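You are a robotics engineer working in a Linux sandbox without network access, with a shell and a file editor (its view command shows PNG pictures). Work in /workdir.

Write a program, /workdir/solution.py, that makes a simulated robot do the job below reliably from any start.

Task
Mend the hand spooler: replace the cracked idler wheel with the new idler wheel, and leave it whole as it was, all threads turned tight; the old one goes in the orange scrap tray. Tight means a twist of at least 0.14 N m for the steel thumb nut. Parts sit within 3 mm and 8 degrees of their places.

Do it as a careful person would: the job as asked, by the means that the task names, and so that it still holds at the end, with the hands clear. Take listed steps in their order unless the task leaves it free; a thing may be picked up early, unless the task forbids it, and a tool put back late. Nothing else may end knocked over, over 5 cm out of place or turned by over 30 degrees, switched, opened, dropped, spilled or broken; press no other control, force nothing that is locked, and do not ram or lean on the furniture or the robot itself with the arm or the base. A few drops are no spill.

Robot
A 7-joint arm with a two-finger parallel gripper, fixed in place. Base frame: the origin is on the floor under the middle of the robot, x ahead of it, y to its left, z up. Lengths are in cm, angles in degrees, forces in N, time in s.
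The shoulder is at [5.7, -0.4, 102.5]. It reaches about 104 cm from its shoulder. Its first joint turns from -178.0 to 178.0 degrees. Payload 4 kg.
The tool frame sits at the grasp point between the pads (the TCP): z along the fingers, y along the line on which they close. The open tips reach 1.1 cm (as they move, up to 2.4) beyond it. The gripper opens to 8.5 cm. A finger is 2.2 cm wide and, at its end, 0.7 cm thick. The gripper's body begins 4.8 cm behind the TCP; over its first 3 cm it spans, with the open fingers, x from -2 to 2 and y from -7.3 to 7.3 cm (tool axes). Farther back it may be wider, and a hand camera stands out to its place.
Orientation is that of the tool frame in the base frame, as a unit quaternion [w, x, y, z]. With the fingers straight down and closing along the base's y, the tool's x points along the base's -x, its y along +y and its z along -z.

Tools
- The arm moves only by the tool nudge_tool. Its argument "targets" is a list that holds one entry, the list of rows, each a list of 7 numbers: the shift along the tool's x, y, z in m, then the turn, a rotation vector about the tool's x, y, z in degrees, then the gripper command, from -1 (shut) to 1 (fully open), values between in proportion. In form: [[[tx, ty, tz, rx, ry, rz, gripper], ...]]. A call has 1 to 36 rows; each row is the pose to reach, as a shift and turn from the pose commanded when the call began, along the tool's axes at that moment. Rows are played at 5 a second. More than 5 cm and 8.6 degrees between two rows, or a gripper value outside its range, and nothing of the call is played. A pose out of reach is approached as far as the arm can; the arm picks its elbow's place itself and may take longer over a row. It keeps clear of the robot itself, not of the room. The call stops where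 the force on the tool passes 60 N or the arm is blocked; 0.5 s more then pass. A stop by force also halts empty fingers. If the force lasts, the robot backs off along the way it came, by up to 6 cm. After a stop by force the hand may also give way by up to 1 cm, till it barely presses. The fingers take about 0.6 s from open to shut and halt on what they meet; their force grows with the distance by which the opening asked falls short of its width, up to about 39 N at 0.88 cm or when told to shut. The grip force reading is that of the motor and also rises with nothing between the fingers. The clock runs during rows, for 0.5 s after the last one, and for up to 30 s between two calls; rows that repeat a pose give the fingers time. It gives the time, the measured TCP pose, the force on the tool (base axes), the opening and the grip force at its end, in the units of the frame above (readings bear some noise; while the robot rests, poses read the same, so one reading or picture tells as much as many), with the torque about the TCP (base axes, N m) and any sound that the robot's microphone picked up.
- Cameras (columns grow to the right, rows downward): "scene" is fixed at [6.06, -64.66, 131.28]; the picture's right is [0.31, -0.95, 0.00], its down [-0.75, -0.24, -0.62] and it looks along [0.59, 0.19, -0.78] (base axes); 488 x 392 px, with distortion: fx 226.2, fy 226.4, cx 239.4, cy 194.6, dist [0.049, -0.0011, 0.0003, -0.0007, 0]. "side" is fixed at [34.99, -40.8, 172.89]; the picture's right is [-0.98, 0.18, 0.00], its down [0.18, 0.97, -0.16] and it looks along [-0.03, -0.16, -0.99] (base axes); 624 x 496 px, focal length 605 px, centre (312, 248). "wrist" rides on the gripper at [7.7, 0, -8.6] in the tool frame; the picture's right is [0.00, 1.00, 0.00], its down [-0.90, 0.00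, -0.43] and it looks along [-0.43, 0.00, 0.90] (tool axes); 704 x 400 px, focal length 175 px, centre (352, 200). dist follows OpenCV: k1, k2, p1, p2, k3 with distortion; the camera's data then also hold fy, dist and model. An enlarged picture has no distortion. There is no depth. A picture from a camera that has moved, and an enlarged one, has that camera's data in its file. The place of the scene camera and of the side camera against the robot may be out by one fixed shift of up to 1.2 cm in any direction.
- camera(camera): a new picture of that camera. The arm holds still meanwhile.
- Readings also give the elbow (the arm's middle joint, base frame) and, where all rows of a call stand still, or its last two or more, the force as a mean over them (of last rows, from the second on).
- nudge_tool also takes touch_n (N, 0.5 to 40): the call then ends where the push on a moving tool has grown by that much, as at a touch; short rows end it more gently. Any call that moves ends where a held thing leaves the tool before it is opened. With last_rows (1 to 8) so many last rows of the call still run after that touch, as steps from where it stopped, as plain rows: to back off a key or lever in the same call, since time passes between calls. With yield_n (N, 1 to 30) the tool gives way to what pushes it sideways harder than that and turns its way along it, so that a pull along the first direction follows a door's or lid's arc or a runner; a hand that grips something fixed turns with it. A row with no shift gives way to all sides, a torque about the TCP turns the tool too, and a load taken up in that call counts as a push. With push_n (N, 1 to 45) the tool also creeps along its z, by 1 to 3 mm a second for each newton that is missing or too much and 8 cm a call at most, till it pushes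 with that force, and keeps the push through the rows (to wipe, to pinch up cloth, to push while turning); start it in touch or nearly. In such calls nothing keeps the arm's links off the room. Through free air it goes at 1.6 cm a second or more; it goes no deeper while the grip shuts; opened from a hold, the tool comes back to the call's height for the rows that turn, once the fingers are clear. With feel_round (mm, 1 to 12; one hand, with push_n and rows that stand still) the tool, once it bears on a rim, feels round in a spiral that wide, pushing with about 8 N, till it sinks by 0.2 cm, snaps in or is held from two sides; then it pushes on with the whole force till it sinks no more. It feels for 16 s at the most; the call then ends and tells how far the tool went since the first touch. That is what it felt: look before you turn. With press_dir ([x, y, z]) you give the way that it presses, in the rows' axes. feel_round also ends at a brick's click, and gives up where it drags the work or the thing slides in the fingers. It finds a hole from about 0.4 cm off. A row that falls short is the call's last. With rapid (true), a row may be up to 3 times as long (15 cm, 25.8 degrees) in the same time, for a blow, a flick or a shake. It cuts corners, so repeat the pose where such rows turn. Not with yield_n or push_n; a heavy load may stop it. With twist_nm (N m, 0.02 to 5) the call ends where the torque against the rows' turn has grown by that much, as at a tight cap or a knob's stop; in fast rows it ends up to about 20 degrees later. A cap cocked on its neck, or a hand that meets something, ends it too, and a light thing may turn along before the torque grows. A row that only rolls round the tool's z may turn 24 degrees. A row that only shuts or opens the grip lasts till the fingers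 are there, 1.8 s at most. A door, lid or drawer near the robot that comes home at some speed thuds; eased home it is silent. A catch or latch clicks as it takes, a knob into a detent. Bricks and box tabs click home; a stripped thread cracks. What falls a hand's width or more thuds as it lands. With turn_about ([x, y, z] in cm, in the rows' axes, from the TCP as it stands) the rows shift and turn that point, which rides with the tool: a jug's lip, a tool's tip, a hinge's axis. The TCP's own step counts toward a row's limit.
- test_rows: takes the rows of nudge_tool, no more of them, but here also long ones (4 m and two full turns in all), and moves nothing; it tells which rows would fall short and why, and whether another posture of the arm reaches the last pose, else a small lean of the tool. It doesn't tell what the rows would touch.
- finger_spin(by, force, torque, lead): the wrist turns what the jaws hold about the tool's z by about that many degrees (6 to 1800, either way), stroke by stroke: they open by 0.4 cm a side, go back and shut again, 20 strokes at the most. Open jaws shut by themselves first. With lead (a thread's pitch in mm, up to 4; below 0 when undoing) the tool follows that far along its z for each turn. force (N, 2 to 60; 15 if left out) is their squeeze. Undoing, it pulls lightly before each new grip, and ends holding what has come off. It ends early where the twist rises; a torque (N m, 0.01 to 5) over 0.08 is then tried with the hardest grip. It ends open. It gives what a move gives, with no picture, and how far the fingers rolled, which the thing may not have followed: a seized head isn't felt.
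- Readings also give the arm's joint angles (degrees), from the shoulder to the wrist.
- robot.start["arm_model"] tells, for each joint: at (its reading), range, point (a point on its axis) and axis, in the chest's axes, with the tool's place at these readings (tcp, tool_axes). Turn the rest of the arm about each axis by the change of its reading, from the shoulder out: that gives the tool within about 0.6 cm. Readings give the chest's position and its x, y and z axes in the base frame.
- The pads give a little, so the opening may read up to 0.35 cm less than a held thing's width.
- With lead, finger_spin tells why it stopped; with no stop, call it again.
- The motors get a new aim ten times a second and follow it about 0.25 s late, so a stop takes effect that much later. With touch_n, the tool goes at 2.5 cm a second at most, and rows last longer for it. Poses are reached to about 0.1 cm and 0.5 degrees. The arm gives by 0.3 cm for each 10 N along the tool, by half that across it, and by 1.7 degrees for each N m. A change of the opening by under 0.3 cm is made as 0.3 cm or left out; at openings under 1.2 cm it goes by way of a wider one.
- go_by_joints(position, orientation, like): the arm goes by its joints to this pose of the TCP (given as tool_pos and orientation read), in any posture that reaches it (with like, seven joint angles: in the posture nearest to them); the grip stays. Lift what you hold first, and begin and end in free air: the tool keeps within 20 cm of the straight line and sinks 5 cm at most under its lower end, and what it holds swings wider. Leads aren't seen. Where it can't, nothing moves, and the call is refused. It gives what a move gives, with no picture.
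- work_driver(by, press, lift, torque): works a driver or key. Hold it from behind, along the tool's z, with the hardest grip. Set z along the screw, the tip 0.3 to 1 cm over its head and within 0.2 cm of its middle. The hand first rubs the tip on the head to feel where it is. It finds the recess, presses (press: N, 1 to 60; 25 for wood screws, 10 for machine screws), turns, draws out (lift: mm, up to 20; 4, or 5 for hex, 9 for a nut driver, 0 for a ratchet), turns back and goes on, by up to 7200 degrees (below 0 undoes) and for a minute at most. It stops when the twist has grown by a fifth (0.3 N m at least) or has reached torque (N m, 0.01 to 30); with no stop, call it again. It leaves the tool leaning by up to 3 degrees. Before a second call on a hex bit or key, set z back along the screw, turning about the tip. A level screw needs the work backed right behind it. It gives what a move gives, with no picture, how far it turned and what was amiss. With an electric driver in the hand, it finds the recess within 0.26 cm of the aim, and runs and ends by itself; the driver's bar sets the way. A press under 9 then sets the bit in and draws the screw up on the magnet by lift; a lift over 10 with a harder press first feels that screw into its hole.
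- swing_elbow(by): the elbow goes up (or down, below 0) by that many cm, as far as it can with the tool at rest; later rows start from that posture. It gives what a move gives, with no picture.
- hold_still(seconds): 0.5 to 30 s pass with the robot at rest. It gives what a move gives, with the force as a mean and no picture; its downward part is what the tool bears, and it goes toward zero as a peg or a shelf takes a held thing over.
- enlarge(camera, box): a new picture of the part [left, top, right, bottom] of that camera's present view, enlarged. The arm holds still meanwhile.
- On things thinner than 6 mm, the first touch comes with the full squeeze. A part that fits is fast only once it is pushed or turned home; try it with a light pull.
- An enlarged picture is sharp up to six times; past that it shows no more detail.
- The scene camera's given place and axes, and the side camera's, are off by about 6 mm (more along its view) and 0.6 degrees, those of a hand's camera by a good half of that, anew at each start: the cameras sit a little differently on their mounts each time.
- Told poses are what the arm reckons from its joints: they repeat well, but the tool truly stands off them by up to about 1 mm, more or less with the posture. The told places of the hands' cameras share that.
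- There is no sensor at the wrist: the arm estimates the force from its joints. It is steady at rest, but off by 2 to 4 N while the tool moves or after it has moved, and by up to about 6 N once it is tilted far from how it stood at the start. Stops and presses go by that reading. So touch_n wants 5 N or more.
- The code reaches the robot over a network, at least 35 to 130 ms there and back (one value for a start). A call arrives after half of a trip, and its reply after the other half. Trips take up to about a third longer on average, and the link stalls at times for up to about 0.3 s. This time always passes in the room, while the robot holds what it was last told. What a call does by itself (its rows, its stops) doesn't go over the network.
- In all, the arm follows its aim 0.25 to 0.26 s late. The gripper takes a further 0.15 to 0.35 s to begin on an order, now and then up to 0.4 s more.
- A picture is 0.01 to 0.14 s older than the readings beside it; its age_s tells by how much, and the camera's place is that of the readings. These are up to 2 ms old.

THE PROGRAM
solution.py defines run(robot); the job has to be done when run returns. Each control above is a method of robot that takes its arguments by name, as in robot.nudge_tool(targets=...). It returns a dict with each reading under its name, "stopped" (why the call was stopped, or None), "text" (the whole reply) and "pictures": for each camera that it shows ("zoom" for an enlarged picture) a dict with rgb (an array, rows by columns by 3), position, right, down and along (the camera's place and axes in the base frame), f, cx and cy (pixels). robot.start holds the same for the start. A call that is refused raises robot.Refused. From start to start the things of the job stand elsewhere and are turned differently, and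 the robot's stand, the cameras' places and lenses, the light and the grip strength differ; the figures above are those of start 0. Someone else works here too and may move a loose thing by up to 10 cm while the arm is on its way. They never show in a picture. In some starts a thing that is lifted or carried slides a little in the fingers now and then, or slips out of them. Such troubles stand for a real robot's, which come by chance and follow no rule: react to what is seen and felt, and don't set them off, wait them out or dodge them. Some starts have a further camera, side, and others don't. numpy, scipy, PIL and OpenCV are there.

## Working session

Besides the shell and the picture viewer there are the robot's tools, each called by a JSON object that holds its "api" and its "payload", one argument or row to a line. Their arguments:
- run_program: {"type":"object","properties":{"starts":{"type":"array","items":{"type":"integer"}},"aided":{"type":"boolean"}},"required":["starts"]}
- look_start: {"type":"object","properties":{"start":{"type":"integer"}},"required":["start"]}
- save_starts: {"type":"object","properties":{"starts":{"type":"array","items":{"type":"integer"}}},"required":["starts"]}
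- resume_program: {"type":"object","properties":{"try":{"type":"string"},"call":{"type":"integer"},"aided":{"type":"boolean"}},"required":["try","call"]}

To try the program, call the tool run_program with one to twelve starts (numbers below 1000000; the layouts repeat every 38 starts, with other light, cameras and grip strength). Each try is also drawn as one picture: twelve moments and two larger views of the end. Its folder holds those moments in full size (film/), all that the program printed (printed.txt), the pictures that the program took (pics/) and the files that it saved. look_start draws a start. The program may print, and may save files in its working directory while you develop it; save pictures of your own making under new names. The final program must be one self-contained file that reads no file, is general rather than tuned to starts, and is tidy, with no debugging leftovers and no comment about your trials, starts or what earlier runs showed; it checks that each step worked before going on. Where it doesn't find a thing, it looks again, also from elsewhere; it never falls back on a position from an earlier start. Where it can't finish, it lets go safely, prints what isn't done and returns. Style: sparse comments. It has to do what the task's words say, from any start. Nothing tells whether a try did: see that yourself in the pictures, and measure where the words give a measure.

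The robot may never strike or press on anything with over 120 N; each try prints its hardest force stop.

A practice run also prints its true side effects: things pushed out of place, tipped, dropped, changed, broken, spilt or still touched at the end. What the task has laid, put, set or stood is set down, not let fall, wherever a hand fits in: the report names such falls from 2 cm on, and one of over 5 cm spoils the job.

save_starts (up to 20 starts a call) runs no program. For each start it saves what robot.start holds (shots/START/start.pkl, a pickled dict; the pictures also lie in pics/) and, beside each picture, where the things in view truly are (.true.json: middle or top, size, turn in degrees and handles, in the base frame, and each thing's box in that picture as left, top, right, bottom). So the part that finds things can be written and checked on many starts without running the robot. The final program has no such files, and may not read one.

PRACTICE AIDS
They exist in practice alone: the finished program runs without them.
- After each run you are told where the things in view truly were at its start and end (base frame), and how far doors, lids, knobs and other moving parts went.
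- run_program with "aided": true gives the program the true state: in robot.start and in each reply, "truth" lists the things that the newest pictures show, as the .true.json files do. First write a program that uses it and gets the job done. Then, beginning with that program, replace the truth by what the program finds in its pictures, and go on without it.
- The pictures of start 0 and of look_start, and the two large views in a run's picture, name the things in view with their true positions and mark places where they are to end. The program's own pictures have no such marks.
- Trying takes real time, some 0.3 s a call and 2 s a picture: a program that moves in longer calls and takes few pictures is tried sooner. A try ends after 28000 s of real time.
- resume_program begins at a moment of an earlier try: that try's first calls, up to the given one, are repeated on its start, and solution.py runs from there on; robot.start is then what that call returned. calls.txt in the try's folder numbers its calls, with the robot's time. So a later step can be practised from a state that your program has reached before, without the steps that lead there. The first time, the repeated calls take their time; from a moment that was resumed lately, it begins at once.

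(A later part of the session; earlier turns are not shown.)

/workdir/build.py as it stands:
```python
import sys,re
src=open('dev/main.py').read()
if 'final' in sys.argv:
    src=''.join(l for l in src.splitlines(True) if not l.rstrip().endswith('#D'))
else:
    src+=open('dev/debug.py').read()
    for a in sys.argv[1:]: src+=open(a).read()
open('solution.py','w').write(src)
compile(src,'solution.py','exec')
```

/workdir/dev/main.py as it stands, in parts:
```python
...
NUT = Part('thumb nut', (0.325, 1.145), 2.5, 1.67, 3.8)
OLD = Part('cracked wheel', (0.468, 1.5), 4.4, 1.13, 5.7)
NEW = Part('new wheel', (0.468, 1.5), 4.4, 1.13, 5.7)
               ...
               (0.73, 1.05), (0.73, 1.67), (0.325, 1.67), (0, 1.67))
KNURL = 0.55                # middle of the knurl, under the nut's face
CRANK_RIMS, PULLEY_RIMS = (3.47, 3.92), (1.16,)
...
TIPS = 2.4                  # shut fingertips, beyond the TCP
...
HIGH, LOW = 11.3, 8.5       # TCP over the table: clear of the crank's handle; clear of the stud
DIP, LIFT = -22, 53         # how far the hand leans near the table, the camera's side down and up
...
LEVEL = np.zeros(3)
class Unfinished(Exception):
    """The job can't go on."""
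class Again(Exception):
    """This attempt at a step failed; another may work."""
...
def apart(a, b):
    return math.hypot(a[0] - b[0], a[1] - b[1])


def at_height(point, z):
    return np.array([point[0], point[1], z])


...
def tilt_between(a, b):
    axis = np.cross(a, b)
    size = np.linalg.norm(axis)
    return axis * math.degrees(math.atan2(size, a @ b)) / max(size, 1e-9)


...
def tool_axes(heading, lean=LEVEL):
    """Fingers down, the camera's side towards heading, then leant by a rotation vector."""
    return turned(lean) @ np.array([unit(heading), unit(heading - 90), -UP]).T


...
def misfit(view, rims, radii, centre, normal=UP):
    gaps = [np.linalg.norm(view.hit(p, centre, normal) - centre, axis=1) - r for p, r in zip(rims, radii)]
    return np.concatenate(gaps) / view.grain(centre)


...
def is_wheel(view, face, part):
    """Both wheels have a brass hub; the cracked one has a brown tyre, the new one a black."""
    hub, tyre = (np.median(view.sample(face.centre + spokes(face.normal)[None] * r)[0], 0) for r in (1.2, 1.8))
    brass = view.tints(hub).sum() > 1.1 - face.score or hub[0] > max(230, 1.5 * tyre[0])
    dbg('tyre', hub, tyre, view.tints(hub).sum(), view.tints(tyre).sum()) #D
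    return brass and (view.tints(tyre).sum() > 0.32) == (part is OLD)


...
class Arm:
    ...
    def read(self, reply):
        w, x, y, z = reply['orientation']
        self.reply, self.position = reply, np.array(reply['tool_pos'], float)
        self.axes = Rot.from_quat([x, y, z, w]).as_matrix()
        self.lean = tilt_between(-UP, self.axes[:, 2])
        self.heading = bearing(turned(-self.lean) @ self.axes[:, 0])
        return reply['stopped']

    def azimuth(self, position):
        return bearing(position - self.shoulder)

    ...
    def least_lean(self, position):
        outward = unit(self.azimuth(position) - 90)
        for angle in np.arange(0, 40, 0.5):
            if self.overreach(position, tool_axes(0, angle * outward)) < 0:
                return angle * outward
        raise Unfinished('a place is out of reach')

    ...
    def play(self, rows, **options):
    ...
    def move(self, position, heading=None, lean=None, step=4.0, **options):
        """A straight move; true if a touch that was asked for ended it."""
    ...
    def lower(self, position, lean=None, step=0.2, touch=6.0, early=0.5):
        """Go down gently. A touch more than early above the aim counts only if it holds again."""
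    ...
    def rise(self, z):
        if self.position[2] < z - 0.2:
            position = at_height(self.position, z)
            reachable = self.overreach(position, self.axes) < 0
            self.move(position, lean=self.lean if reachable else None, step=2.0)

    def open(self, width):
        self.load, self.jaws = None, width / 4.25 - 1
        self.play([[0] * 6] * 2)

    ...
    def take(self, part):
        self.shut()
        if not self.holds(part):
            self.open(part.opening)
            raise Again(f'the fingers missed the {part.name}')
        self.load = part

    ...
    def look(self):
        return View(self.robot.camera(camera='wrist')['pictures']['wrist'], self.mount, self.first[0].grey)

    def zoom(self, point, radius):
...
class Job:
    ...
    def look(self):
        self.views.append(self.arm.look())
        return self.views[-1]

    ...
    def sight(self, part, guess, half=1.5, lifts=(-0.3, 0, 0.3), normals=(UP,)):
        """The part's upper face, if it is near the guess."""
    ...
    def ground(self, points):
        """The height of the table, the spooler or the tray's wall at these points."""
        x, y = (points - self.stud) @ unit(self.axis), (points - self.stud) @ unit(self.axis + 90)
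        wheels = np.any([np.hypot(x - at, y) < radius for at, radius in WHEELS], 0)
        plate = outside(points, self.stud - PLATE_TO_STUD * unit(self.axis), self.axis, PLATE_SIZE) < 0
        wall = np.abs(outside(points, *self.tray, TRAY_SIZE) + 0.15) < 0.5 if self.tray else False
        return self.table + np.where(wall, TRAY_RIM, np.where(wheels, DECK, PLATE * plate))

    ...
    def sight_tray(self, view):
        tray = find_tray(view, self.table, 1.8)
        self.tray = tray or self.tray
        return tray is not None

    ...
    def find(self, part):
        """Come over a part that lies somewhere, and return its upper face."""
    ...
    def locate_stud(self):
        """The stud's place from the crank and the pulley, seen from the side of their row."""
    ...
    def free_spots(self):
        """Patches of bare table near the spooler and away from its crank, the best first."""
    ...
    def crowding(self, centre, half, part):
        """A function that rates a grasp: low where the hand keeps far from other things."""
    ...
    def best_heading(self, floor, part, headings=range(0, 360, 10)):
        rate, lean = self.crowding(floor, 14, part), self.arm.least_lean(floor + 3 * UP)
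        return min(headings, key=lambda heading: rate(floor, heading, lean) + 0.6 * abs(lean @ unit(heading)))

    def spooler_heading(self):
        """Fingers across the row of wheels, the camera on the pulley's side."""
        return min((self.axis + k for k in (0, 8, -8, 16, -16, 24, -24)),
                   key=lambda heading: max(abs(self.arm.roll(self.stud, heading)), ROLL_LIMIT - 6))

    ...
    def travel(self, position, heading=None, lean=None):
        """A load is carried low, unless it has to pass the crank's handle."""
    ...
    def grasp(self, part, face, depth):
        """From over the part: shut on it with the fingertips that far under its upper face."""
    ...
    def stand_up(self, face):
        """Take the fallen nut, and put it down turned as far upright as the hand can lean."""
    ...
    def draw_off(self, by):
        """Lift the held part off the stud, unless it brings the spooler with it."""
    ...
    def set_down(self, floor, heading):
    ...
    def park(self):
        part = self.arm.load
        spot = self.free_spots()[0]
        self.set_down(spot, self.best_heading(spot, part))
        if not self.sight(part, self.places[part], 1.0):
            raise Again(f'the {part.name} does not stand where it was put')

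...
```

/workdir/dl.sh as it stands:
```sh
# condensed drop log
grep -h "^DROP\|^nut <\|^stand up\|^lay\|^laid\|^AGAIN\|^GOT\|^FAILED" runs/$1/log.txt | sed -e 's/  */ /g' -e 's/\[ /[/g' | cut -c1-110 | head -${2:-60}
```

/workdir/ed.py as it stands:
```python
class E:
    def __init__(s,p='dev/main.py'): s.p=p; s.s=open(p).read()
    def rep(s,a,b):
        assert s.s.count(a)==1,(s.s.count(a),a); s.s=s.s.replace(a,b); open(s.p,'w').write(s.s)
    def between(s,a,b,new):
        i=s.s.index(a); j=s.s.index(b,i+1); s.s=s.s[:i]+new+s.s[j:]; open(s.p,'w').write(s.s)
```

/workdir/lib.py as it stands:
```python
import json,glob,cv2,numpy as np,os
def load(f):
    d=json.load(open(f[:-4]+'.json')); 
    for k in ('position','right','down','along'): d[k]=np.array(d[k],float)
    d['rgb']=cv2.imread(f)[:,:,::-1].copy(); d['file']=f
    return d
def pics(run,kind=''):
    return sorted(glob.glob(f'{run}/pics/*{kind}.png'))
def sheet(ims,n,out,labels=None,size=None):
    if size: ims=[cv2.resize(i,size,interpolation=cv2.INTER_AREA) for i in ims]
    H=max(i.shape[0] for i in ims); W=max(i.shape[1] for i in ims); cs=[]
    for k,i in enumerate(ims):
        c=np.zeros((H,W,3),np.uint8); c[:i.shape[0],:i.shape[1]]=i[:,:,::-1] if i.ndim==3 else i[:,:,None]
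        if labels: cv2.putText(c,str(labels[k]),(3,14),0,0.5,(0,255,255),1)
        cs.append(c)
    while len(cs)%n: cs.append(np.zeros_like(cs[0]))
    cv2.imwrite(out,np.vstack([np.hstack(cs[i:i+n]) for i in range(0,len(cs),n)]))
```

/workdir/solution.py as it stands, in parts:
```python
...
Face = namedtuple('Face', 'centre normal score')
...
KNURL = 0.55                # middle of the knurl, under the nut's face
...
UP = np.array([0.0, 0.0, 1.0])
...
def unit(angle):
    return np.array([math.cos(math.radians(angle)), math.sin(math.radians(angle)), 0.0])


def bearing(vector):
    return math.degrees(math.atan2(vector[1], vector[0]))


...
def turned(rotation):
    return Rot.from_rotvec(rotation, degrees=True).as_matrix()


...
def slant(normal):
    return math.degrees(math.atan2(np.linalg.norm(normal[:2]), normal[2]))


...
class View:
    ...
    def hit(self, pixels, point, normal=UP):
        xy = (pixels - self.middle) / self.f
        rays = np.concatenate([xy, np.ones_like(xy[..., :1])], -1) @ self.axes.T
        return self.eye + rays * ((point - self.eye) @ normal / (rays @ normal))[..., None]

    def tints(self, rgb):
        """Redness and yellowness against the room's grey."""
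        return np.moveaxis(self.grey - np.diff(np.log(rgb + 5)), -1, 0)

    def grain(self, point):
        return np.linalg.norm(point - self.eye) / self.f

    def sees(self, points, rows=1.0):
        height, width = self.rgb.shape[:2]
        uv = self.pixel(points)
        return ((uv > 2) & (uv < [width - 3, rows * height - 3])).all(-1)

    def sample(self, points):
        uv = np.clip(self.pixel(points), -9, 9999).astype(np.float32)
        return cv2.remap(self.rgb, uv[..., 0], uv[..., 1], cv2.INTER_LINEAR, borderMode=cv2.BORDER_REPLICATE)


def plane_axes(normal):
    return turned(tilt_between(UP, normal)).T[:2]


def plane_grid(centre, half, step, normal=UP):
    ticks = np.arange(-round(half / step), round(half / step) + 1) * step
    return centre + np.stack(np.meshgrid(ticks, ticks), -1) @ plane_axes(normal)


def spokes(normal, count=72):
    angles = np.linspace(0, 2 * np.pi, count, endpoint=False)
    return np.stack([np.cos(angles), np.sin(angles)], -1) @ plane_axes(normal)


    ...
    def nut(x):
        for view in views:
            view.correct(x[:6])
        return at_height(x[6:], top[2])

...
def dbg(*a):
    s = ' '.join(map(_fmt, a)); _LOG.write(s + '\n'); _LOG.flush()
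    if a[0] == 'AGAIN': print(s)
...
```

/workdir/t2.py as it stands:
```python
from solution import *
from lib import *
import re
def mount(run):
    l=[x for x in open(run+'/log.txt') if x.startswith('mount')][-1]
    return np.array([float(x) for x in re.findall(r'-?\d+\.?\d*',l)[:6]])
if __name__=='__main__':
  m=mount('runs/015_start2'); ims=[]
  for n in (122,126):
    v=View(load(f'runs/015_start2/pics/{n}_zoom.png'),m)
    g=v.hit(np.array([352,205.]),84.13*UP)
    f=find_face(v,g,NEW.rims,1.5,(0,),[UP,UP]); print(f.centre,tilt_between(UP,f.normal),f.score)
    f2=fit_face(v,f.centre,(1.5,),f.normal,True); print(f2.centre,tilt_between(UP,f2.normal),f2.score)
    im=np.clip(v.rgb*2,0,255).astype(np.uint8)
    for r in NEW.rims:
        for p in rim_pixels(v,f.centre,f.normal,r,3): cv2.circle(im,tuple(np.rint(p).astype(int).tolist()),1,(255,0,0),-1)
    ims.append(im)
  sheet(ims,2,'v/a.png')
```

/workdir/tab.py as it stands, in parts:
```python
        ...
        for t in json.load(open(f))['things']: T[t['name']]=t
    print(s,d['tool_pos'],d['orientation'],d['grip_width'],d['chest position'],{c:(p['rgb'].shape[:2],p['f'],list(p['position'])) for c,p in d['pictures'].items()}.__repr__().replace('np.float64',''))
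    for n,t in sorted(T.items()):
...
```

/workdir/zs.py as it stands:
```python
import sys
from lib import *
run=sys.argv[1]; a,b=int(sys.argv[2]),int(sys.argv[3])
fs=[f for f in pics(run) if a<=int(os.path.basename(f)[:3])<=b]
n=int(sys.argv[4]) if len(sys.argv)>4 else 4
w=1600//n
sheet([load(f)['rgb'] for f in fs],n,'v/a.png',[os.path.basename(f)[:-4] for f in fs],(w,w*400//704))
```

```bash
cd /workdir && cat runs/01[67]_*/log.txt runs/02[23]_*/log.txt | grep -v "start24" | grep -B1 "^tyre" | grep "^sight .* wheel" | sed 's/.* \([0-9.]*\)d q\([0-9.]*\)>/\2/' | cut -c1-3 | sort | uniq -c | tr '\n' ' '; echo; grep -h "^sight .* wheel" runs/023_*/log.txt | grep "q0\.[5-7]" | sed 's/  */ /g' | head -20
cat > t8.py <<'EOF'
from t2 import *
import solution as S, time
S.dbg=lambda *a:None
PROF=((0,0),(0.468,0),(1.5,0),(1.95,0),(2.2,0.2),(2.2,0.93),(1.95,1.13),(0.468,1.13),(0,1.13))
SH=[20,150,45,55,50,55,45,20]
def sketch(normal,toward,step):
    along, around = np.arange(0, len(PROF) - 1, 1 / 48), np.arange(480) * 2 * np.pi / 480
    radius, depth = (np.interp(along, range(len(PROF)), values) for values in zip(*PROF))
    points = (spokes(normal, 480)[:, None] * radius[:, None] + normal * (KNURL - depth)[:, None]).reshape(-1, 3)
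    shades = (np.zeros((480,8)) + SH)[:, along.astype(int)].ravel()
    order, size = np.argsort(points @ toward), 2 * round(2.8 / step) + 1
    columns, rows = np.floor(points[order] @ plane_axes(toward).T * 2 / step).astype(int).T + size
    image = np.full((2 * size, 2 * size), 100, np.float32)
    image[rows, columns] = shades[order]
    return cv2.resize(image, (size, size), interpolation=cv2.INTER_AREA)
def lf(rgb):
    image = cv2.GaussianBlur(np.log(rgb + 25), (0, 0), 0.7)
    gx, gy = (np.atleast_3d(cv2.Sobel(image, -1, *d, scale=0.125)) for d in ((1,0),(0,1)))
    xx, yy, xy = (cv2.GaussianBlur(a.mean(2), (0, 0), 0.8) for a in (gx * gx, gy * gy, gx * gy))
    return np.dstack([xx - yy, 2 * xy]) / (xx + yy + cv2.GaussianBlur(xx + yy, (0, 0), 2.5) + 0.02 ** 2)[..., None]
def match(view, guess, half, floors, normals):
    toward, step = (view.eye - guess) / np.linalg.norm(view.eye - guess), max(0.063, view.grain(guess))
    grids = [plane_grid(view.hit(view.pixel(guess), (z + 2) * UP), half + 2.8, step, toward) for z in floors]
    fields, nuts = [lf(view.sample(grid)) for grid in grids], []
    for normal in normals:
        normal=normal*np.sign(normal@toward)
        sk = sketch(normal, toward, step)
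        lines, mask = lf(sk), cv2.dilate(np.float32(sk != 100), np.ones((7, 7)))
        weight, fits = (lines ** 2).sum(), []
        for z, grid, field in zip(floors, grids, fields):
            busy = cv2.matchTemplate((field ** 2).sum(2), mask, cv2.TM_CCORR).clip(0)
            score = cv2.matchTemplate(field, lines, cv2.TM_CCORR) / np.sqrt((busy + 0.05 * weight) * weight)
            row, column = np.add(np.unravel_index(score.argmax(), score.shape), len(sk) // 2)
            fits.append((score.max(), z, view.pixel(grid[row, column])))
        score, z, pixel = max(fits, key=lambda fit: fit[0])
        rest = max(r * np.linalg.norm(normal[:2]) + (d - KNURL) * normal[2] for r, d in PROF)
        nuts.append(Face(view.hit(pixel, (z + rest) * UP) + KNURL * normal, normal, score))
    return sorted(nuts, key=lambda nut: -nut.score)
R=[turned(90*unit(w))@UP for w in range(0,180,6)]
if __name__=='__main__':
 for run,p,first in (('runs/025_start25',(59.7,-53.4,76.2),125),('runs/025_start30',(24.1,-35.0,76.2),190),('runs/025_start28',(54.1,-26.2,80.1),260)):
    p=np.array(p); m=mount(run); grey=View(load(pics(run,'wrist')[0])).grey; used=[]; false=[]; k=0
    for f in sorted(pics(run,'zoom'),key=lambda f:int(os.path.basename(f).split('_')[0])):
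        n=int(os.path.basename(f).split('_')[0])
        if n<first: continue
        v=View(load(f),m,grey); h,w=v.rgb.shape[:2]
        g=v.hit(np.array([w/2,h/2]),75.13*UP)
        off=np.linalg.norm(v.pixel(p)-[w/2,h/2])*v.grain(p)
        if v.grain(g)*h>12: continue
        tow=(v.eye-g)/np.linalg.norm(v.eye-g); t=time.time()
        if off>8:
            k+=1
            if k%6==0 and len(false)<25:
                face=match(v,g,2.5,74+np.array([0,1.6,3.95]),R)[0]; false.append(round(float(face.score),2))
            continue
        if off>3.5 or any(np.linalg.norm(v.eye-u)<2 for u in used) or len(used)>7: continue
        used.append(v.eye)
        face=match(v,g,2.5,74+np.array([0,1.6,3.95]),R)[0]
        tread=np.median(v.sample((face.centre-KNURL*face.normal+2.2*UP+0.4*spokes(UP,12))[None])[0],0)
        print(run[-2:],n,f'off{off:.1f} el{slant(tow):.0f} q{face.score:.2f} d{face.centre-0.56*face.normal-p} b{bearing(face.normal)%180:.0f} tint{v.tints(tread).sum():.2f} {time.time()-t:.1f}s')
    print('false',sorted(false))
EOF
python3 t8.py | sed 's/  */ /g'
```

```text
     56 0.5      50 0.6      70 0.7      45 0.8     201 0.9      39 1.0 
sight cracked wheel <[ 22.49 -50.77 77.88] 0.4d q0.78>
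sight cracked wheel <[ 22.47 -50.74 77.89] 0.5d q0.78>
sight cracked wheel <[ 43.15 -47.66 77.86] 0.4d q0.74>
sight cracked wheel <[ 14.26 -48.55 77.92] 0.4d q0.76>
sight cracked wheel <[ 9.24 -66.62 77.92] 0.9d q0.78>
sight cracked wheel <[ 9.35 -66.56 77.89] 0.5d q0.74>
sight new wheel <[ 9.28 -66.6 77.9 ] 0.0d q0.77>
sight cracked wheel <[ 49.13 -31.43 77.86] 0.7d q0.76>
sight cracked wheel <[ 28.82 -61.82 77.71] 2.5d q0.74>
sight cracked wheel <[ 28.8 -61.73 77.82] 0.2d q0.74>
sight cracked wheel <[ 26.05 -48.38 77.97] 0.3d q0.76>
sight cracked wheel <[ 42.9 -32.16 77.87] 0.5d q0.68>
sight cracked wheel <[ 36.15 -45.71 77.84] 0.6d q0.76>
sight cracked wheel <[ 36.15 -45.72 77.89] 0.3d q0.77>
sight cracked wheel <[ 21.91 -66.24 77.88] 0.8d q0.74>
sight cracked wheel <[ 51.07 -24.47 77.81] 0.7d q0.74>
25 141 off1.0 el21 q0.59 d[-0.07 -0.11 0. ] b102 tint0.60 0.9s
false [0.28, 0.35, 0.42, 0.42, 0.42, 0.42, 0.42, 0.43, 0.45, 0.46, 0.48, 0.5, 0.51, 0.53, 0.54]
30 300 off0.3 el21 q0.54 d[-2.11 0.79 0. ] b90 tint-0.02 0.9s
30 382 off0.4 el21 q0.57 d[0.06 0. 0. ] b150 tint0.58 0.8s
false [0.35, 0.39, 0.39, 0.4, 0.42, 0.43, 0.48, 0.5, 0.51, 0.52, 0.58]
28 263 off1.8 el12 q0.64 d[ 0.06 -0.06 0.05] b60 tint0.58 0.8s
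28 268 off1.6 el13 q0.62 d[-0.02 -0.15 0.05] b60 tint0.61 0.8s
28 361 off0.2 el32 q0.54 d[ 0.09 -0.09 0.05] b60 tint0.69 0.9s
28 364 off0.2 el25 q0.63 d[ 0.03 -0.08 0.05] b60 tint0.60 0.9s
28 374 off1.7 el10 q0.55 d[ 1.41 2.82 -2.3 ] b48 tint0.00 0.9s
28 395 off1.6 el11 q0.54 d[-0.04 -0.04 0.05] b60 tint0.65 0.9s
28 417 off0.9 el9 q0.62 d[ 0.15 -0.1 0.05] b60 tint0.61 0.9s
false [0.26, 0.29, 0.29, 0.29, 0.37, 0.39, 0.39, 0.4, 0.4, 0.41, 0.41, 0.43, 0.44, 0.46, 0.48, 0.49, 0.53, 0.54, 0.55, 0.55, 0.56, 0.58, 0.59, 0.59, 0.6]
```

```bash
cd /workdir && cp dev/main.py dev/main_v25.py && cat > e3.py <<'EOF'
from ed import E
e = E()
e.rep('''def find_tray(view''', '''def find_on_edge(view, part, guess, half):
    """A wheel that stands on its tread, from its patch of colour on the plane through the guess."""
    grid = plane_grid(guess, half + 3.5, 0.05)
    image = cv2.GaussianBlur(view.sample(grid), (0, 0), 1.5)
    mask = view.tints(image).sum(0) > BROWN
    if part is NEW:
        mask |= image.mean(2) < 0.55 * np.median(image)
    for outline in cv2.findContours(mask.astype(np.uint8), cv2.RETR_EXTERNAL, cv2.CHAIN_APPROX_NONE)[0]:
        middle, (a, b), angle = cv2.minAreaRect(grid[outline[:, 0, 1], outline[:, 0, 0], :2].astype(np.float32))
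        if max(a, b) > 2: dbg('patch', np.array(middle), a, b, angle) #D
        if -0.3 < max(a, b) - part.width < 0.9 and 1.0 < min(a, b) < 3.0:
            normal = unit(angle if a < b else angle + 90)
            return Face(at_height(middle, guess[2]) + KNURL * normal, normal, 1.0)
    return None


def find_tray(view''')
e.rep("(view.tints(tyre).sum() > 0.32) == (part is OLD)", "(view.tints(tyre).sum() > BROWN) == (part is OLD)")
e.rep("TABLE_HEIGHTS = (", "BROWN = 0.32                # least tint of the cracked tyre\nTABLE_HEIGHTS = (")
e.rep("return face if face.score > 0.5 and is_wheel(view, face, part) else None", "return face if face.score > 0.58 and is_wheel(view, face, part) else None")
e.rep('''(UP, UP))
                    or self.sight(part, guess, half, (0, 1.2''', '''(UP, UP))
                    or self.sight_on_edge(part, guess, half)
                    or self.sight(part, guess, half, (0, 1.2''')
e.rep('''    def may_lie(self''', '''    def sight_on_edge(self, part, guess, half):
        view = self.arm.zoom(guess, half + 4)
        face = find_on_edge(view, part, view.hit(view.pixel(guess), (self.table + part.width / 2) * UP), half)
        return face if face and self.ground(face.centre + spokes(UP, 8)).max() == self.table else None

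    def may_lie(self''')
e.between('''    def stand_up(self, face):''', '''    def draw_off(''', '''    def stand_up(self, part, face):
        """Take a part that has fallen over, and put it down turned as far back as the hand can lean."""
        arm = self.arm
        middle, rate = face.centre - KNURL * face.normal, self.crowding(face.centre, 20, part)

        def turns(heading, lean):
            """The lean to put it down with after that grasp, and the tilt that is then left."""
            x, y, z = face.normal @ tool_axes(heading, lean)
            needed = (math.degrees(math.atan2(x, -z)) + 130) % 360 - 130
            turn = np.clip(needed, DIP, LIFT)
            return (0, 140) if abs(y) > 0.6 or abs(needed - turn) > 112 else (turn, abs(needed - turn))

        ways = range(0, 360, 10) if slant(face.normal) > 150 else (0, 10, -10, 180, 90, -90)
        heading, lean = min(((heading, arm.least_lean(middle + 3 * UP) + dip * unit(heading - 90))
                             for heading in np.add(bearing(face.normal), ways) for dip in (0, DIP)),
                            key=lambda grasp: rate(middle - 0.9 * UP, *grasp) + turns(*grasp)[1] / 20)
        dbg('stand up', heading, lean, rate(middle - 0.9 * UP, heading, lean), turns(heading, lean)) #D
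        down = tool_axes(heading, lean)[:, 2]
        arm.open(part.opening)
        self.travel(middle - (TIPS + 4) * down, heading, lean)
        arm.move(middle - (TIPS + 1.8) * down, lean=lean)
        if arm.lower(middle - (TIPS - 0.6) * down, lean, step=0.3, early=1.0):
            arm.move(arm.position + 0.2 * UP, lean=lean)
        arm.take(part)
        self.lay((middle - arm.position) @ arm.axes, turns(heading, lean)[0])

    def lay(self, held, turn):
        """Put the part, whose middle is at held in the tool's frame, on the table with the hand leant by turn."""
        arm, part = self.arm, self.arm.load
        clear = self.table + LOW + (part.width - NUT.width) / 2
        arm.rise(clear)
        rate = self.crowding(self.stud, 40, part)
        spot, heading = min(((spot, arm.azimuth(spot) + side * way) for spot in self.free_spots()
                             for side in (-1, 1) for way in range(45, 110, 15)),
                            key=lambda at: 0.03 * apart(at[0], arm.position)
                            + sum(rate(*at, angle * unit(at[1] - 90)) for angle in (turn, DIP)))
        lean = turn * unit(heading - 90)
        dbg('lay', spot, heading, turn, held, rate(spot, heading, lean)) #D
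        place = self.places[part] = spot + 1.3 * UP
        goal = place - tool_axes(heading, lean) @ held
        self.travel(at_height(spot, clear), heading)
        arm.move(goal + 1.8 * UP, lean=lean)
        if not arm.lower(goal - 1.5 * UP, lean, early=2.0):
            raise Again(f'nothing bore the {part.name}')
        dbg('laid', arm.position - goal) #D
        arm.open(part.opening)
        arm.rise(arm.position[2] + 4)

    def pick(self, part):
        arm = self.arm
        for _ in range(6):
            face = self.find(part)
            self.sight_tray(self.look())
            if slant(face.normal) < (30 if part is NUT else 60):
                break
            self.stand_up(part, face)
        else:
            raise Unfinished(f'the {part.name} does not stay upright')
        if face.centre[2] > self.table + 3:
            self.locate_stud()
        on_stud, floor = apart(face.centre, self.stud) < 1, face.centre - part.height * UP
        if on_stud:
            heading = self.spooler_heading()
        elif slant(face.normal) > 6:
            heading = self.best_heading(floor, part, [bearing(face.normal), bearing(-face.normal)])
        else:
            heading = self.best_heading(floor, part)
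        self.travel(at_height(face.centre, max(self.table + HIGH, face.centre[2] + 5)), heading)
        self.grasp(part, face, 1.3 if on_stud or part is NUT else part.height - 0.1)
        if on_stud:
            self.draw_off(2.6)
        if arm.reply['grip_width'] < part.width - 0.6:
            self.lay(TIPS * UP, 0)
            raise Again(f'the {part.name} turned over between the fingers')
        arm.rise(self.table + LOW)

''')
EOF
python3 e3.py && cat > dev/exp_edge.py <<'EOF'

import random
def tr(arm, part):
    return [(x['centre'], x.get('tilt'), x.get('yaw')) for x in arm.reply.get('truth') or [] if x['name'][:5] == part.name[:3] + {'new': ' i', 'cra': 'ck'}[part.name[:3]]][:1]
def put_on_edge(self, part):
    arm = self.arm
    face = self.find(part); self.look()
    rate = self.crowding(face.centre, 20, part)
    heading = min(range(0, 360, 15), key=lambda h: rate(face.centre - 1.1 * UP, h, -24 * unit(h - 90)))
    lean = -24 * unit(heading - 90); down = tool_axes(heading, lean)[:, 2]; middle = face.centre - 0.55 * UP
    arm.open(part.opening)
    self.travel(middle - (TIPS + 4) * down, heading, lean)
    arm.lower(middle - (TIPS - 0.1) * down, lean, step=0.4, early=1.0)
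    arm.take(part)
    self.lay((middle - arm.position) @ arm.axes, 61)
    arm.look(); arm.play([[0] * 6])
    dbg('DROP', part.name, tr(arm, part))
    self.places[part] = self.places[part] + random.uniform(0, 8) * unit(random.uniform(0, 360))
_state = [0]
def edge_test(self):
    while _state[0] < 4:
        part = (OLD, NEW)[_state[0] // 2]
        if _state[0] % 2 == 0:
            if part is OLD:
                self.pick(OLD); self.park()
            _state[0] += 1
            put_on_edge(self, part)
        self.pick(part); dbg('GOT', part.name, tr(self.arm, part)); self.park()
        _state[0] += 1
    raise Unfinished('test over')
Job.scrap_old_wheel = edge_test
EOF
python3 build.py dev/exp_edge.py && cat > t9.py <<'EOF'
from t2 import *
import solution as S
for run,p,first in (('runs/025_start25',(59.7,-53.4,76.2),125),('runs/025_start30',(24.1,-35.0,76.2),190)):
    p=np.array(p); m=mount(run); grey=View(load(pics(run,'wrist')[0])).grey; used=[]; S.dbg=lambda *a:None
    for f in sorted(pics(run,'zoom'),key=lambda f:int(os.path.basename(f).split('_')[0])):
        n=int(os.path.basename(f).split('_')[0])
        if n<first: continue
        v=View(load(f),m,grey); h,w=v.rgb.shape[:2]
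        g=v.hit(np.array([w/2,h/2]),76.2*UP)
        off=np.linalg.norm(v.pixel(p)-[w/2,h/2])*v.grain(p)
        if v.grain(p)*h>14: continue
        r=find_on_edge(v,OLD,g,2.5)
        if r or off<3: print(run[-2:],n,round(off,1),r and (r.centre-0.55*r.normal-p,round(bearing(r.normal)%180)))
EOF
python3 t9.py | head -30
```

```text
25 138 2.5 None
25 139 2.5 (array([-0.07, -0.08,  0.  ]), 84)
25 141 1.0 (array([-0.09, -0.16,  0.  ]), 108)
25 142 1.1 (array([-0.08, -0.16,  0.  ]), 108)
30 300 0.3 (array([-0.1 ,  0.01,  0.  ]), 144)
30 301 0.3 (array([-0.1 ,  0.01,  0.  ]), 144)
30 382 0.4 (array([0.15, 0.03, 0.  ]), 152)
30 383 0.3 (array([0.15, 0.02, 0.  ]), 152)
30 389 17.1 (array([-1.09, -7.93,  0.  ]), 18)
30 390 17.1 (array([-1.1 , -7.92,  0.  ]), 19)
```

```bash
cd /workdir && python3 zs.py runs/025_start30 387 390 4
```

```text
(no output)
```

View /workdir/v/a.png

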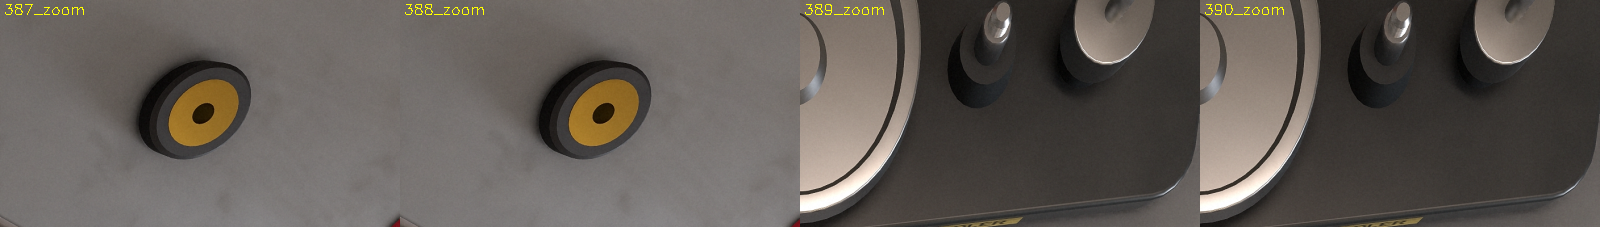

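```bash
cd /workdir && cat > e3.py <<'EOF'
from ed import E
e = E()
e.rep('''        middle, (a, b), angle = cv2.minAreaRect(grid[outline[:, 0, 1], outline[:, 0, 0], :2].astype(np.float32))
''', '''        points = grid[outline[:, 0, 1], outline[:, 0, 0]]
        middle, (a, b), angle = cv2.minAreaRect(points[:, :2].astype(np.float32))
''')
e.rep("and 1.0 < min(a, b) < 3.0:", "and 1.0 < min(a, b) < 3.0 and view.sees(points).all():")
EOF
python3 e3.py && python3 build.py dev/exp_edge.py && python3 t9.py | tail -3 && python3 -m pyflakes solution.py 2>&1 | head
```

```text
30 301 0.3 (array([-0.1 ,  0.01,  0.  ]), 144)
30 382 0.4 (array([0.15, 0.03, 0.  ]), 152)
30 383 0.3 (array([0.15, 0.02, 0.  ]), 152)
python3.13: No module named pyflakes
```

{"api": "run_program", "payload": {
  "starts": [25,29,31],
  "aided": true
}}

```text
start 25: the program ran to its end; ended at 555 s after 228 calls; force stops 0; side effects: none; picture: runs/026_start25/film.png
truly, at the start (base frame, cm): hand spooler middle [44.8, -47.0, 76.4], turned -158.0 degrees; new idler wheel middle [52.7, -20.6, 74.6], turned -99.0 degrees; steel thumb nut middle [43.1, -47.7, 78.9], turned -158.0 degrees; cracked idler wheel middle [43.1, -47.7, 77.4], turned -158.0 degrees; tray top [66.3, -16.8, 74.4], turned -135.0 degrees; orange scrap tray middle [66.3, -16.8, 75.0], turned -135.0 degrees; crank wheel middle [49.1, -45.3, 77.4], turned to 0.0 degrees (shut 0.0, open 360.0); bobbin pulley middle [39.9, -49.0, 77.5], turned to 0.0 degrees (shut 0.0, open 360.0)
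truly, at the end (base frame, cm): hand spooler middle [44.8, -47.0, 76.4], turned -158.0 degrees; new idler wheel middle [57.2, -34.3, 74.6], turned 39.0 degrees; steel thumb nut middle [40.4, -35.9, 74.8], turned 11.0 degrees; cracked idler wheel middle [28.2, -47.1, 74.6], turned 94.0 degrees; tray top [66.3, -16.8, 74.4], turned -135.0 degrees; crank wheel middle [49.0, -45.3, 77.4], turned to -0.0 degrees (shut 0.0, open 360.0); orange scrap tray middle [66.3, -16.8, 75.0], turned -135.0 degrees; bobbin pulley middle [39.9, -49.0, 77.5], turned to -0.0 degrees (shut 0.0, open 360.0); hand spooler leaflet middle [74.0, -53.9, 87.3], turned -120.0 degrees; lace roof middle [28.4, -61.7, 77.3], turned -45.0 degrees; lace spire middle [18.2, -52.1, 78.9], turned -135.0 degrees
truly, parts that move: crank wheel turns from 0 (shut) to 360 (open) degrees: 0 at the start, 0 to 0 on the way, -0 at the end; bobbin pulley turns from 0 (shut) to 360 (open) degrees: 0 at the start, 0 to 0 on the way, -0 at the end
AGAIN the new wheel is no longer where it was
Stopped: test over. Not done: putting the cracked wheel in the tray, fitting the new wheel, putting the nut back on, tightening the nut.

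start 29: the program ran to its end; ended at 602 s after 288 calls; force stops 0; side effects: none; picture: runs/026_start29/film.png
truly, at the start (base frame, cm): hand spooler middle [30.5, -61.2, 76.4], turned -162.0 degrees; new idler wheel middle [12.3, -71.6, 74.6], turned -3.0 degrees; steel thumb nut middle [28.8, -61.8, 78.9], turned -162.0 degrees; cracked idler wheel middle [28.8, -61.8, 77.4], turned -162.0 degrees; tray top [50.0, -58.7, 74.4], turned 180.0 degrees; lace spire middle [-9.0, -49.7, 78.9], turned 180.0 degrees; lace fence middle [-21.0, -46.9, 76.8], turned -180.0 degrees; lace fence middle [-21.0, -50.7, 76.8], turned -180.0 degrees; lace fence middle [-21.0, -54.5, 76.8], turned -180.0 degrees; tall lace wall middle [-21.0, -62.2, 81.1], turned -180.0 degrees; lace roof middle [-8.5, -63.7, 77.3], turned -90.0 degrees; lace fence middle [-21.0, -58.3, 76.8], turned -180.0 degrees; tall lace wall middle [-21.0, -66.0, 81.1], turned -180.0 degrees; narrow panel holder middle [-21.0, -60.2, 74.9], turned 180.0 degrees; tall lace wall middle [-21.0, -69.8, 81.1], turned -180.0 degrees
truly, at the end (base frame, cm): hand spooler middle [30.5, -61.2, 76.4], turned -162.0 degrees; new idler wheel middle [37.1, -46.9, 74.6], turned 88.0 degrees; steel thumb nut middle [26.8, -49.7, 74.8], turned 65.0 degrees; cracked idler wheel middle [10.8, -61.3, 74.6], turned -49.0 degrees; tray top [50.0, -58.7, 74.4], turned 180.0 degrees; crank wheel middle [34.9, -59.8, 77.4], turned to 0.0 degrees (shut 0.0, open 360.0); orange scrap tray middle [50.0, -58.7, 75.0], turned 180.0 degrees; bobbin pulley middle [25.5, -62.8, 77.5], turned to 0.0 degrees (shut 0.0, open 360.0); hand spooler leaflet middle [35.3, -87.3, 87.3], turned -180.0 degrees
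truly, parts that move: crank wheel turns from 0 (shut) to 360 (open) degrees: 0 at the start, 0 to 0 on the way, 0 at the end; bobbin pulley turns from 0 (shut) to 360 (open) degrees: 0 at the start, 0 to 0 on the way, 0 at the end
Stopped: test over. Not done: putting the cracked wheel in the tray, fitting the new wheel, putting the nut back on, tightening the nut.

start 31: the program ran to its end; ended at 555 s after 229 calls; force stops 0; side effects: none; picture: runs/026_start31/film.png
truly, at the start (base frame, cm): hand spooler middle [43.7, -30.7, 76.4], turned -117.0 degrees; new idler wheel middle [29.3, -39.4, 74.6], turned -10.0 degrees; steel thumb nut middle [42.9, -32.3, 78.9], turned -117.0 degrees; cracked idler wheel middle [42.9, -32.3, 77.4], turned -117.0 degrees; tray top [62.7, -13.2, 74.4], turned -135.0 degrees; lace spire middle [14.6, -48.6, 78.9], turned -135.0 degrees; lace roof middle [24.9, -58.1, 77.3], turned -45.0 degrees; tall lace wall middle [15.0, -65.9, 81.1], turned -135.0 degrees; lace fence middle [6.9, -57.8, 76.8], turned -135.0 degrees; lace fence middle [9.5, -60.5, 76.8], turned -135.0 degrees; lace fence middle [4.2, -55.1, 76.8], turned -135.0 degrees; tall lace wall middle [17.7, -68.6, 81.1], turned -135.0 degrees; lace fence middle [12.2, -63.1, 76.8], turned -135.0 degrees; bobbin pulley middle [41.3, -35.4, 77.5], turned to 0.0 degrees (shut 0.0, open 360.0); tall lace wall middle [20.4, -71.3, 81.1], turned -135.0 degrees; narrow panel holder middle [13.6, -64.5, 74.9], turned -135.0 degrees
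truly, at the end (base frame, cm): hand spooler middle [43.7, -30.7, 76.4], turned -117.0 degrees; new idler wheel middle [32.6, -26.1, 74.6], turned -107.0 degrees; steel thumb nut middle [53.6, -38.3, 74.8], turned 13.0 degrees; cracked idler wheel middle [30.6, -48.0, 74.6], turned -146.0 degrees; tray top [62.7, -13.2, 74.4], turned -135.0 degrees; bobbin pulley middle [41.3, -35.4, 77.5], turned to -0.0 degrees (shut 0.0, open 360.0); crank wheel middle [45.8, -26.6, 77.4], turned to -0.0 degrees (shut 0.0, open 360.0); lace spire middle [14.6, -48.6, 78.9], turned -135.0 degrees; lace roof middle [24.9, -58.1, 77.3], turned -45.0 degrees; orange scrap tray middle [62.7, -13.2, 75.0], turned -135.0 degrees; hand spooler leaflet middle [69.5, -46.5, 87.3], turned -132.0 degrees; lace fence middle [4.2, -55.1, 76.8], turned -135.0 degrees; lace fence middle [9.5, -60.5, 76.8], turned -135.0 degrees; lace fence middle [12.2, -63.1, 76.8], turned -135.0 degrees; tall lace wall middle [15.0, -65.9, 81.1], turned -135.0 degrees
truly, parts that move: bobbin pulley turns from 0 (shut) to 360 (open) degrees: 0 at the start, 0 to 0 on the way, -0 at the end; crank wheel turns from 0 (shut) to 360 (open) degrees: 0 at the start, 0 to 0 on the way, -0 at the end
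Stopped: test over. Not done: putting the cracked wheel in the tray, fitting the new wheel, putting the nut back on, tightening the nut.
```

```bash
cd /workdir && for s in 25 29 31; do echo == $s; grep -h "^DROP\|^GOT\|^patch\|^stand up\|^laid\|^AGAIN" runs/026_start$s/log.txt | sed -e 's/  */ /g' -e 's/np.float64//g' | cut -c1-90 | head -24; done
```

```text
== 25
laid [-0.02 -0.06 0.92]
DROP cracked wheel [([58.1, -30.4, 76.2], 90, 104.0)]
patch [ 58.04 -30.44] 2.12 4.38 12.53
stand up 12.53 [-4.77 21.48 0. ] 2.87 ((53.0), (15.0))
laid [ 0.01 -0.01 -0.24]
GOT cracked wheel [([45.8, -28.6, 80.7], 179, 54.0)]
laid [ 0.05 -0.07 0.94]
DROP new wheel [([59.8, -32.3, 76.2], 90, -76.0)]
patch [ 60.02 -32.41] 4.40 2.85 90.00
patch [ 53.04 -40.33] 1.45 3.12 47.73
patch [ 50.6 -41.04] 0.55 2.30 90.00
patch [ 50.87 -45.61] 2.40 1.59 45.00
patch [ 52.01 -43.19] 4.97 11.28 38.28
patch [ 54.94 -48.07] 0.20 2.62 66.80
patch [ 59.92 -32.32] 1.78 4.39 14.04
patch [ 60.3 -32.24] 4.13 4.39 15.95
AGAIN the new wheel is no longer where it was
patch [ 59.91 -32.32] 2.69 4.40 14.04
stand up 24.04 [-8.96 20.09 0. ] 2.29 ((53.0), (15.0))
laid [ 0.08 -0.02 0.03]
GOT new wheel [([47.3, -29.3, 80.8], 180, 19.0)]
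== 29
laid [0.04 0.08 0.97]
DROP cracked wheel [([43.2, -43.5, 76.2], 90, 130.0)]
patch [ 42.22 -43.64] 2.25 3.75 0.00
patch [ 43.13 -43.37] 2.18 4.31 40.60
patch [ 42.95 -43.51] 2.55 4.38 45.00
stand up 55.00 [ 0. -0. 0.] 4.33 ((53.0), (37.0))
laid [0.02 0.01 0.53]
GOT cracked wheel [([17.9, -49.9, 80.8], 0, -19.0)]
laid [0.06 0.02 1.03]
DROP new wheel [([11.6, -50.7, 76.2], 90, 97.0)]
patch [ 11.57 -50.72] 4.55 3.30 79.38
patch [ 10.79 -60.85] 4.15 4.05 90.00
patch [ 11.59 -50.6 ] 1.33 4.46 7.35
patch [ 11.81 -50.59] 3.53 4.47 2.20
patch [ 13.3 -37.6] 3.40 6.35 0.00
patch [ 10.83 -60.77] 4.20 4.05 90.00
patch [ -7.19 -49.67] 6.50 6.20 -0.00
patch [ -5.47 -60.47] 6.95 7.40 90.00
patch [ 10.94 -60.51] 4.35 4.15 90.00
patch [ 16. -39.64] 2.30 0.46 46.40
patch [ 14.13 -37.55] 6.35 6.25 90.00
patch [ 10.96 -60.53] 4.35 4.10 90.00
patch [ 24.89 -86.24] 3.32 6.01 18.43
patch [ 24.38 -86.24] 5.85 2.50 90.00
== 31
laid [0.04 0.1 1.04]
DROP cracked wheel [([40.8, -47.9, 76.2], 90, 156.0)]
patch [ 41.34 -47.89] 2.35 3.53 63.43
patch [ 40.75 -47.81] 1.43 4.34 64.23
patch [ 40.7 -47.9] 1.85 4.68 71.56
stand up 61.56 [ 0. -0. 0.] 3.20 ((53.0), (37.0))
laid [-0.03 -0.02 0.43]
GOT cracked wheel [([61.0, -26.9, 80.9], 1, -155.0)]
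laid [-0.05 -0. 0.94]
DROP new wheel [([44.2, -51.8, 76.2], 90, -39.0)]
patch [ 53.86 -51.38] 2.15 1.95 90.00
patch [ 51.65 -50.03] 5.49 1.29 48.01
patch [ 44.32 -51.56] 2.69 4.38 45.00
patch [ 44.46 -51.63] 2.90 5.07 60.26
stand up 70.26 [-20.71 7.43 0. ] 5.70 ((53.0), (15.0))
laid [ 0. -0.05 0.33]
GOT new wheel [([61.3, -26.4, 80.8], 0, -68.0)]
```

```bash
cd /workdir && python3 - <<'EOF'
import re
s=open('dev/main.py').read()
s=s.replace("KNURL = 0.55                # middle of the knurl, under the nut's face","MIDDLE = 0.55               # middle of a wheel or of the nut's knurl, under its face")
s=s.replace('KNURL','MIDDLE')
open('dev/main.py','w').write(s)
EOF
python3 build.py final && wc -l solution.py && awk 'length>120{print FILENAME": "FNR": "length}' solution.py; grep -n "dbg\|trace\|show(\|truth\|open('\|#D" solution.py; python3 - <<'EOF'
import ast,re,collections
src=open('/workdir/solution.py').read(); t=ast.parse(src)
words=collections.Counter(re.findall(r'[A-Za-z_]\w*',src))
for n in ast.walk(t):
    if isinstance(n,(ast.FunctionDef,ast.ClassDef)) and words[n.name]<2: print('unused def',n.name)
for n in t.body:
    if isinstance(n,ast.Assign):
        for x in ast.walk(n.targets[0]):
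            if isinstance(x,ast.Name) and words[x.id]<2: print('unused const',x.id)
for f in ast.walk(t):
    if isinstance(f,ast.FunctionDef):
        st={x.id for x in ast.walk(f) if isinstance(x,ast.Name) and isinstance(x.ctx,ast.Store)}|{a.arg for a in f.args.args}
        ld={x.id for x in ast.walk(f) if isinstance(x,ast.Name) and isinstance(x.ctx,ast.Load)}
        if st-ld-{'_'}: print(f.name,st-ld-{'_'})
EOF
grep -n "#" solution.py | cut -c1-140
```

```text
1154 solution.py
solution.py: 390: 121
solution.py: 394: 122
pose_for {'self'}
20:# The nut's outline as radius and depth: bore, face, chamfer, knurl, underside, collar, its end, bore.
23:MIDDLE = 0.55               # middle of a wheel or of the nut's knurl, under its face
26:WHEELS = ((-CRANK_TO_STUD, 3.92), (0, 2.2), (3.5, 1.16))    # along the row from the stud; radius
28:PLATE, DECK = 1.6, 3.95     # upper faces of the spooler's plate and of its wheels, over the table
29:NUT_SEAT = 5.77             # upper face of the tight nut, over the table
30:THREAD = 0.6                # length of thread that the nut runs down
31:TIGHT = 0.14                # N m
33:BROWN = 0.32                # least tint of the cracked tyre
36:TIPS = 2.4                  # shut fingertips, beyond the TCP
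37:HAND, REACH = 31.0, 71.3    # TCP to wrist; shoulder to wrist
39:WIND_UP = 1.7               # degrees that the arm gives for each N m
40:HIGH, LOW = 11.3, 8.5       # TCP over the table: clear of the crank's handle; clear of the stud
41:DIP, LIFT = -22, 53         # how far the hand leans near the table, the camera's side down and up
42:# Knuckles, camera and wrist: ahead, aside and back from the fingertips.
110:# ---------------------------------------------------------------- pictures
405:# ---------------------------------------------------------------- arm
522:# ---------------------------------------------------------------- job
531:    # Looking
771:    # Handling
1020:    # Steps
```

```bash
cd /workdir && cat > e3.py <<'EOF'
from ed import E
e = E()
e.rep('''        return np.concatenate([x[:6] / spread] + [(v.hit(h, centre) - centre)[:2] / 0.015 for v, h in zip(views, holes)])
''', '''        gaps = [(view.hit(hole, centre) - centre)[:2] / 0.015 for view, hole in zip(views, holes)]
        return np.concatenate([x[:6] / spread] + gaps)
''')
e.rep('''        return np.concatenate([x[:6] / spread] * 25 + [misfit(v, r, NUT.rims, centre) / 0.6 for v, r in zip(views, rims)])
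''', '''        gaps = [misfit(view, rim, NUT.rims, centre) / 0.6 for view, rim in zip(views, rims)]
        return np.concatenate([x[:6] / spread] * 25 + gaps)
''')
e.between('''    def pose_for(self''', '''    def set_down(''', '')
e.s = e.s.replace('self.pose_for(', 'pose_for(')
e.rep('''

# ---------------------------------------------------------------- pictures
''', '''

def pose_for(held, place, heading):
    """TCP and lean that bring a held part level to that place."""
    lean = tilt_between(tool_axes(heading) @ held.normal, UP)
    angle = np.linalg.norm(lean)
    lean = lean * min(1, -DIP / angle) if angle > 1 else LEVEL
    return place - tool_axes(heading, lean) @ held.centre, lean


# ---------------------------------------------------------------- pictures
''')
e.rep('''        wheel = self.find(OLD).centre
''', '''        wheel = self.find(OLD).centre
        self.sight_tray(self.look())
''')
e.rep('''    except (Unfinished, robot.Refused) as trouble:
        print(f'Stopped''', '''    except (Unfinished, robot.Refused, ValueError, cv2.error) as trouble:
        print(f'Stopped''')
EOF
python3 e3.py && python3 build.py final && python3 -c "import solution" && awk 'length>120' solution.py; grep -n "pose_for" solution.py; cp dev/main.py dev/main_v27.py; md5sum solution.py
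```

```text
110:def pose_for(held, place, heading):
917:        goal, lean = pose_for(held, place, arm.heading)
990:        goal, lean = pose_for(held, place, arm.heading)
1083:        goal, lean = pose_for(held, self.stud, arm.heading)
66211b1b09dc1ef014d1e84f6247b277  solution.py
```

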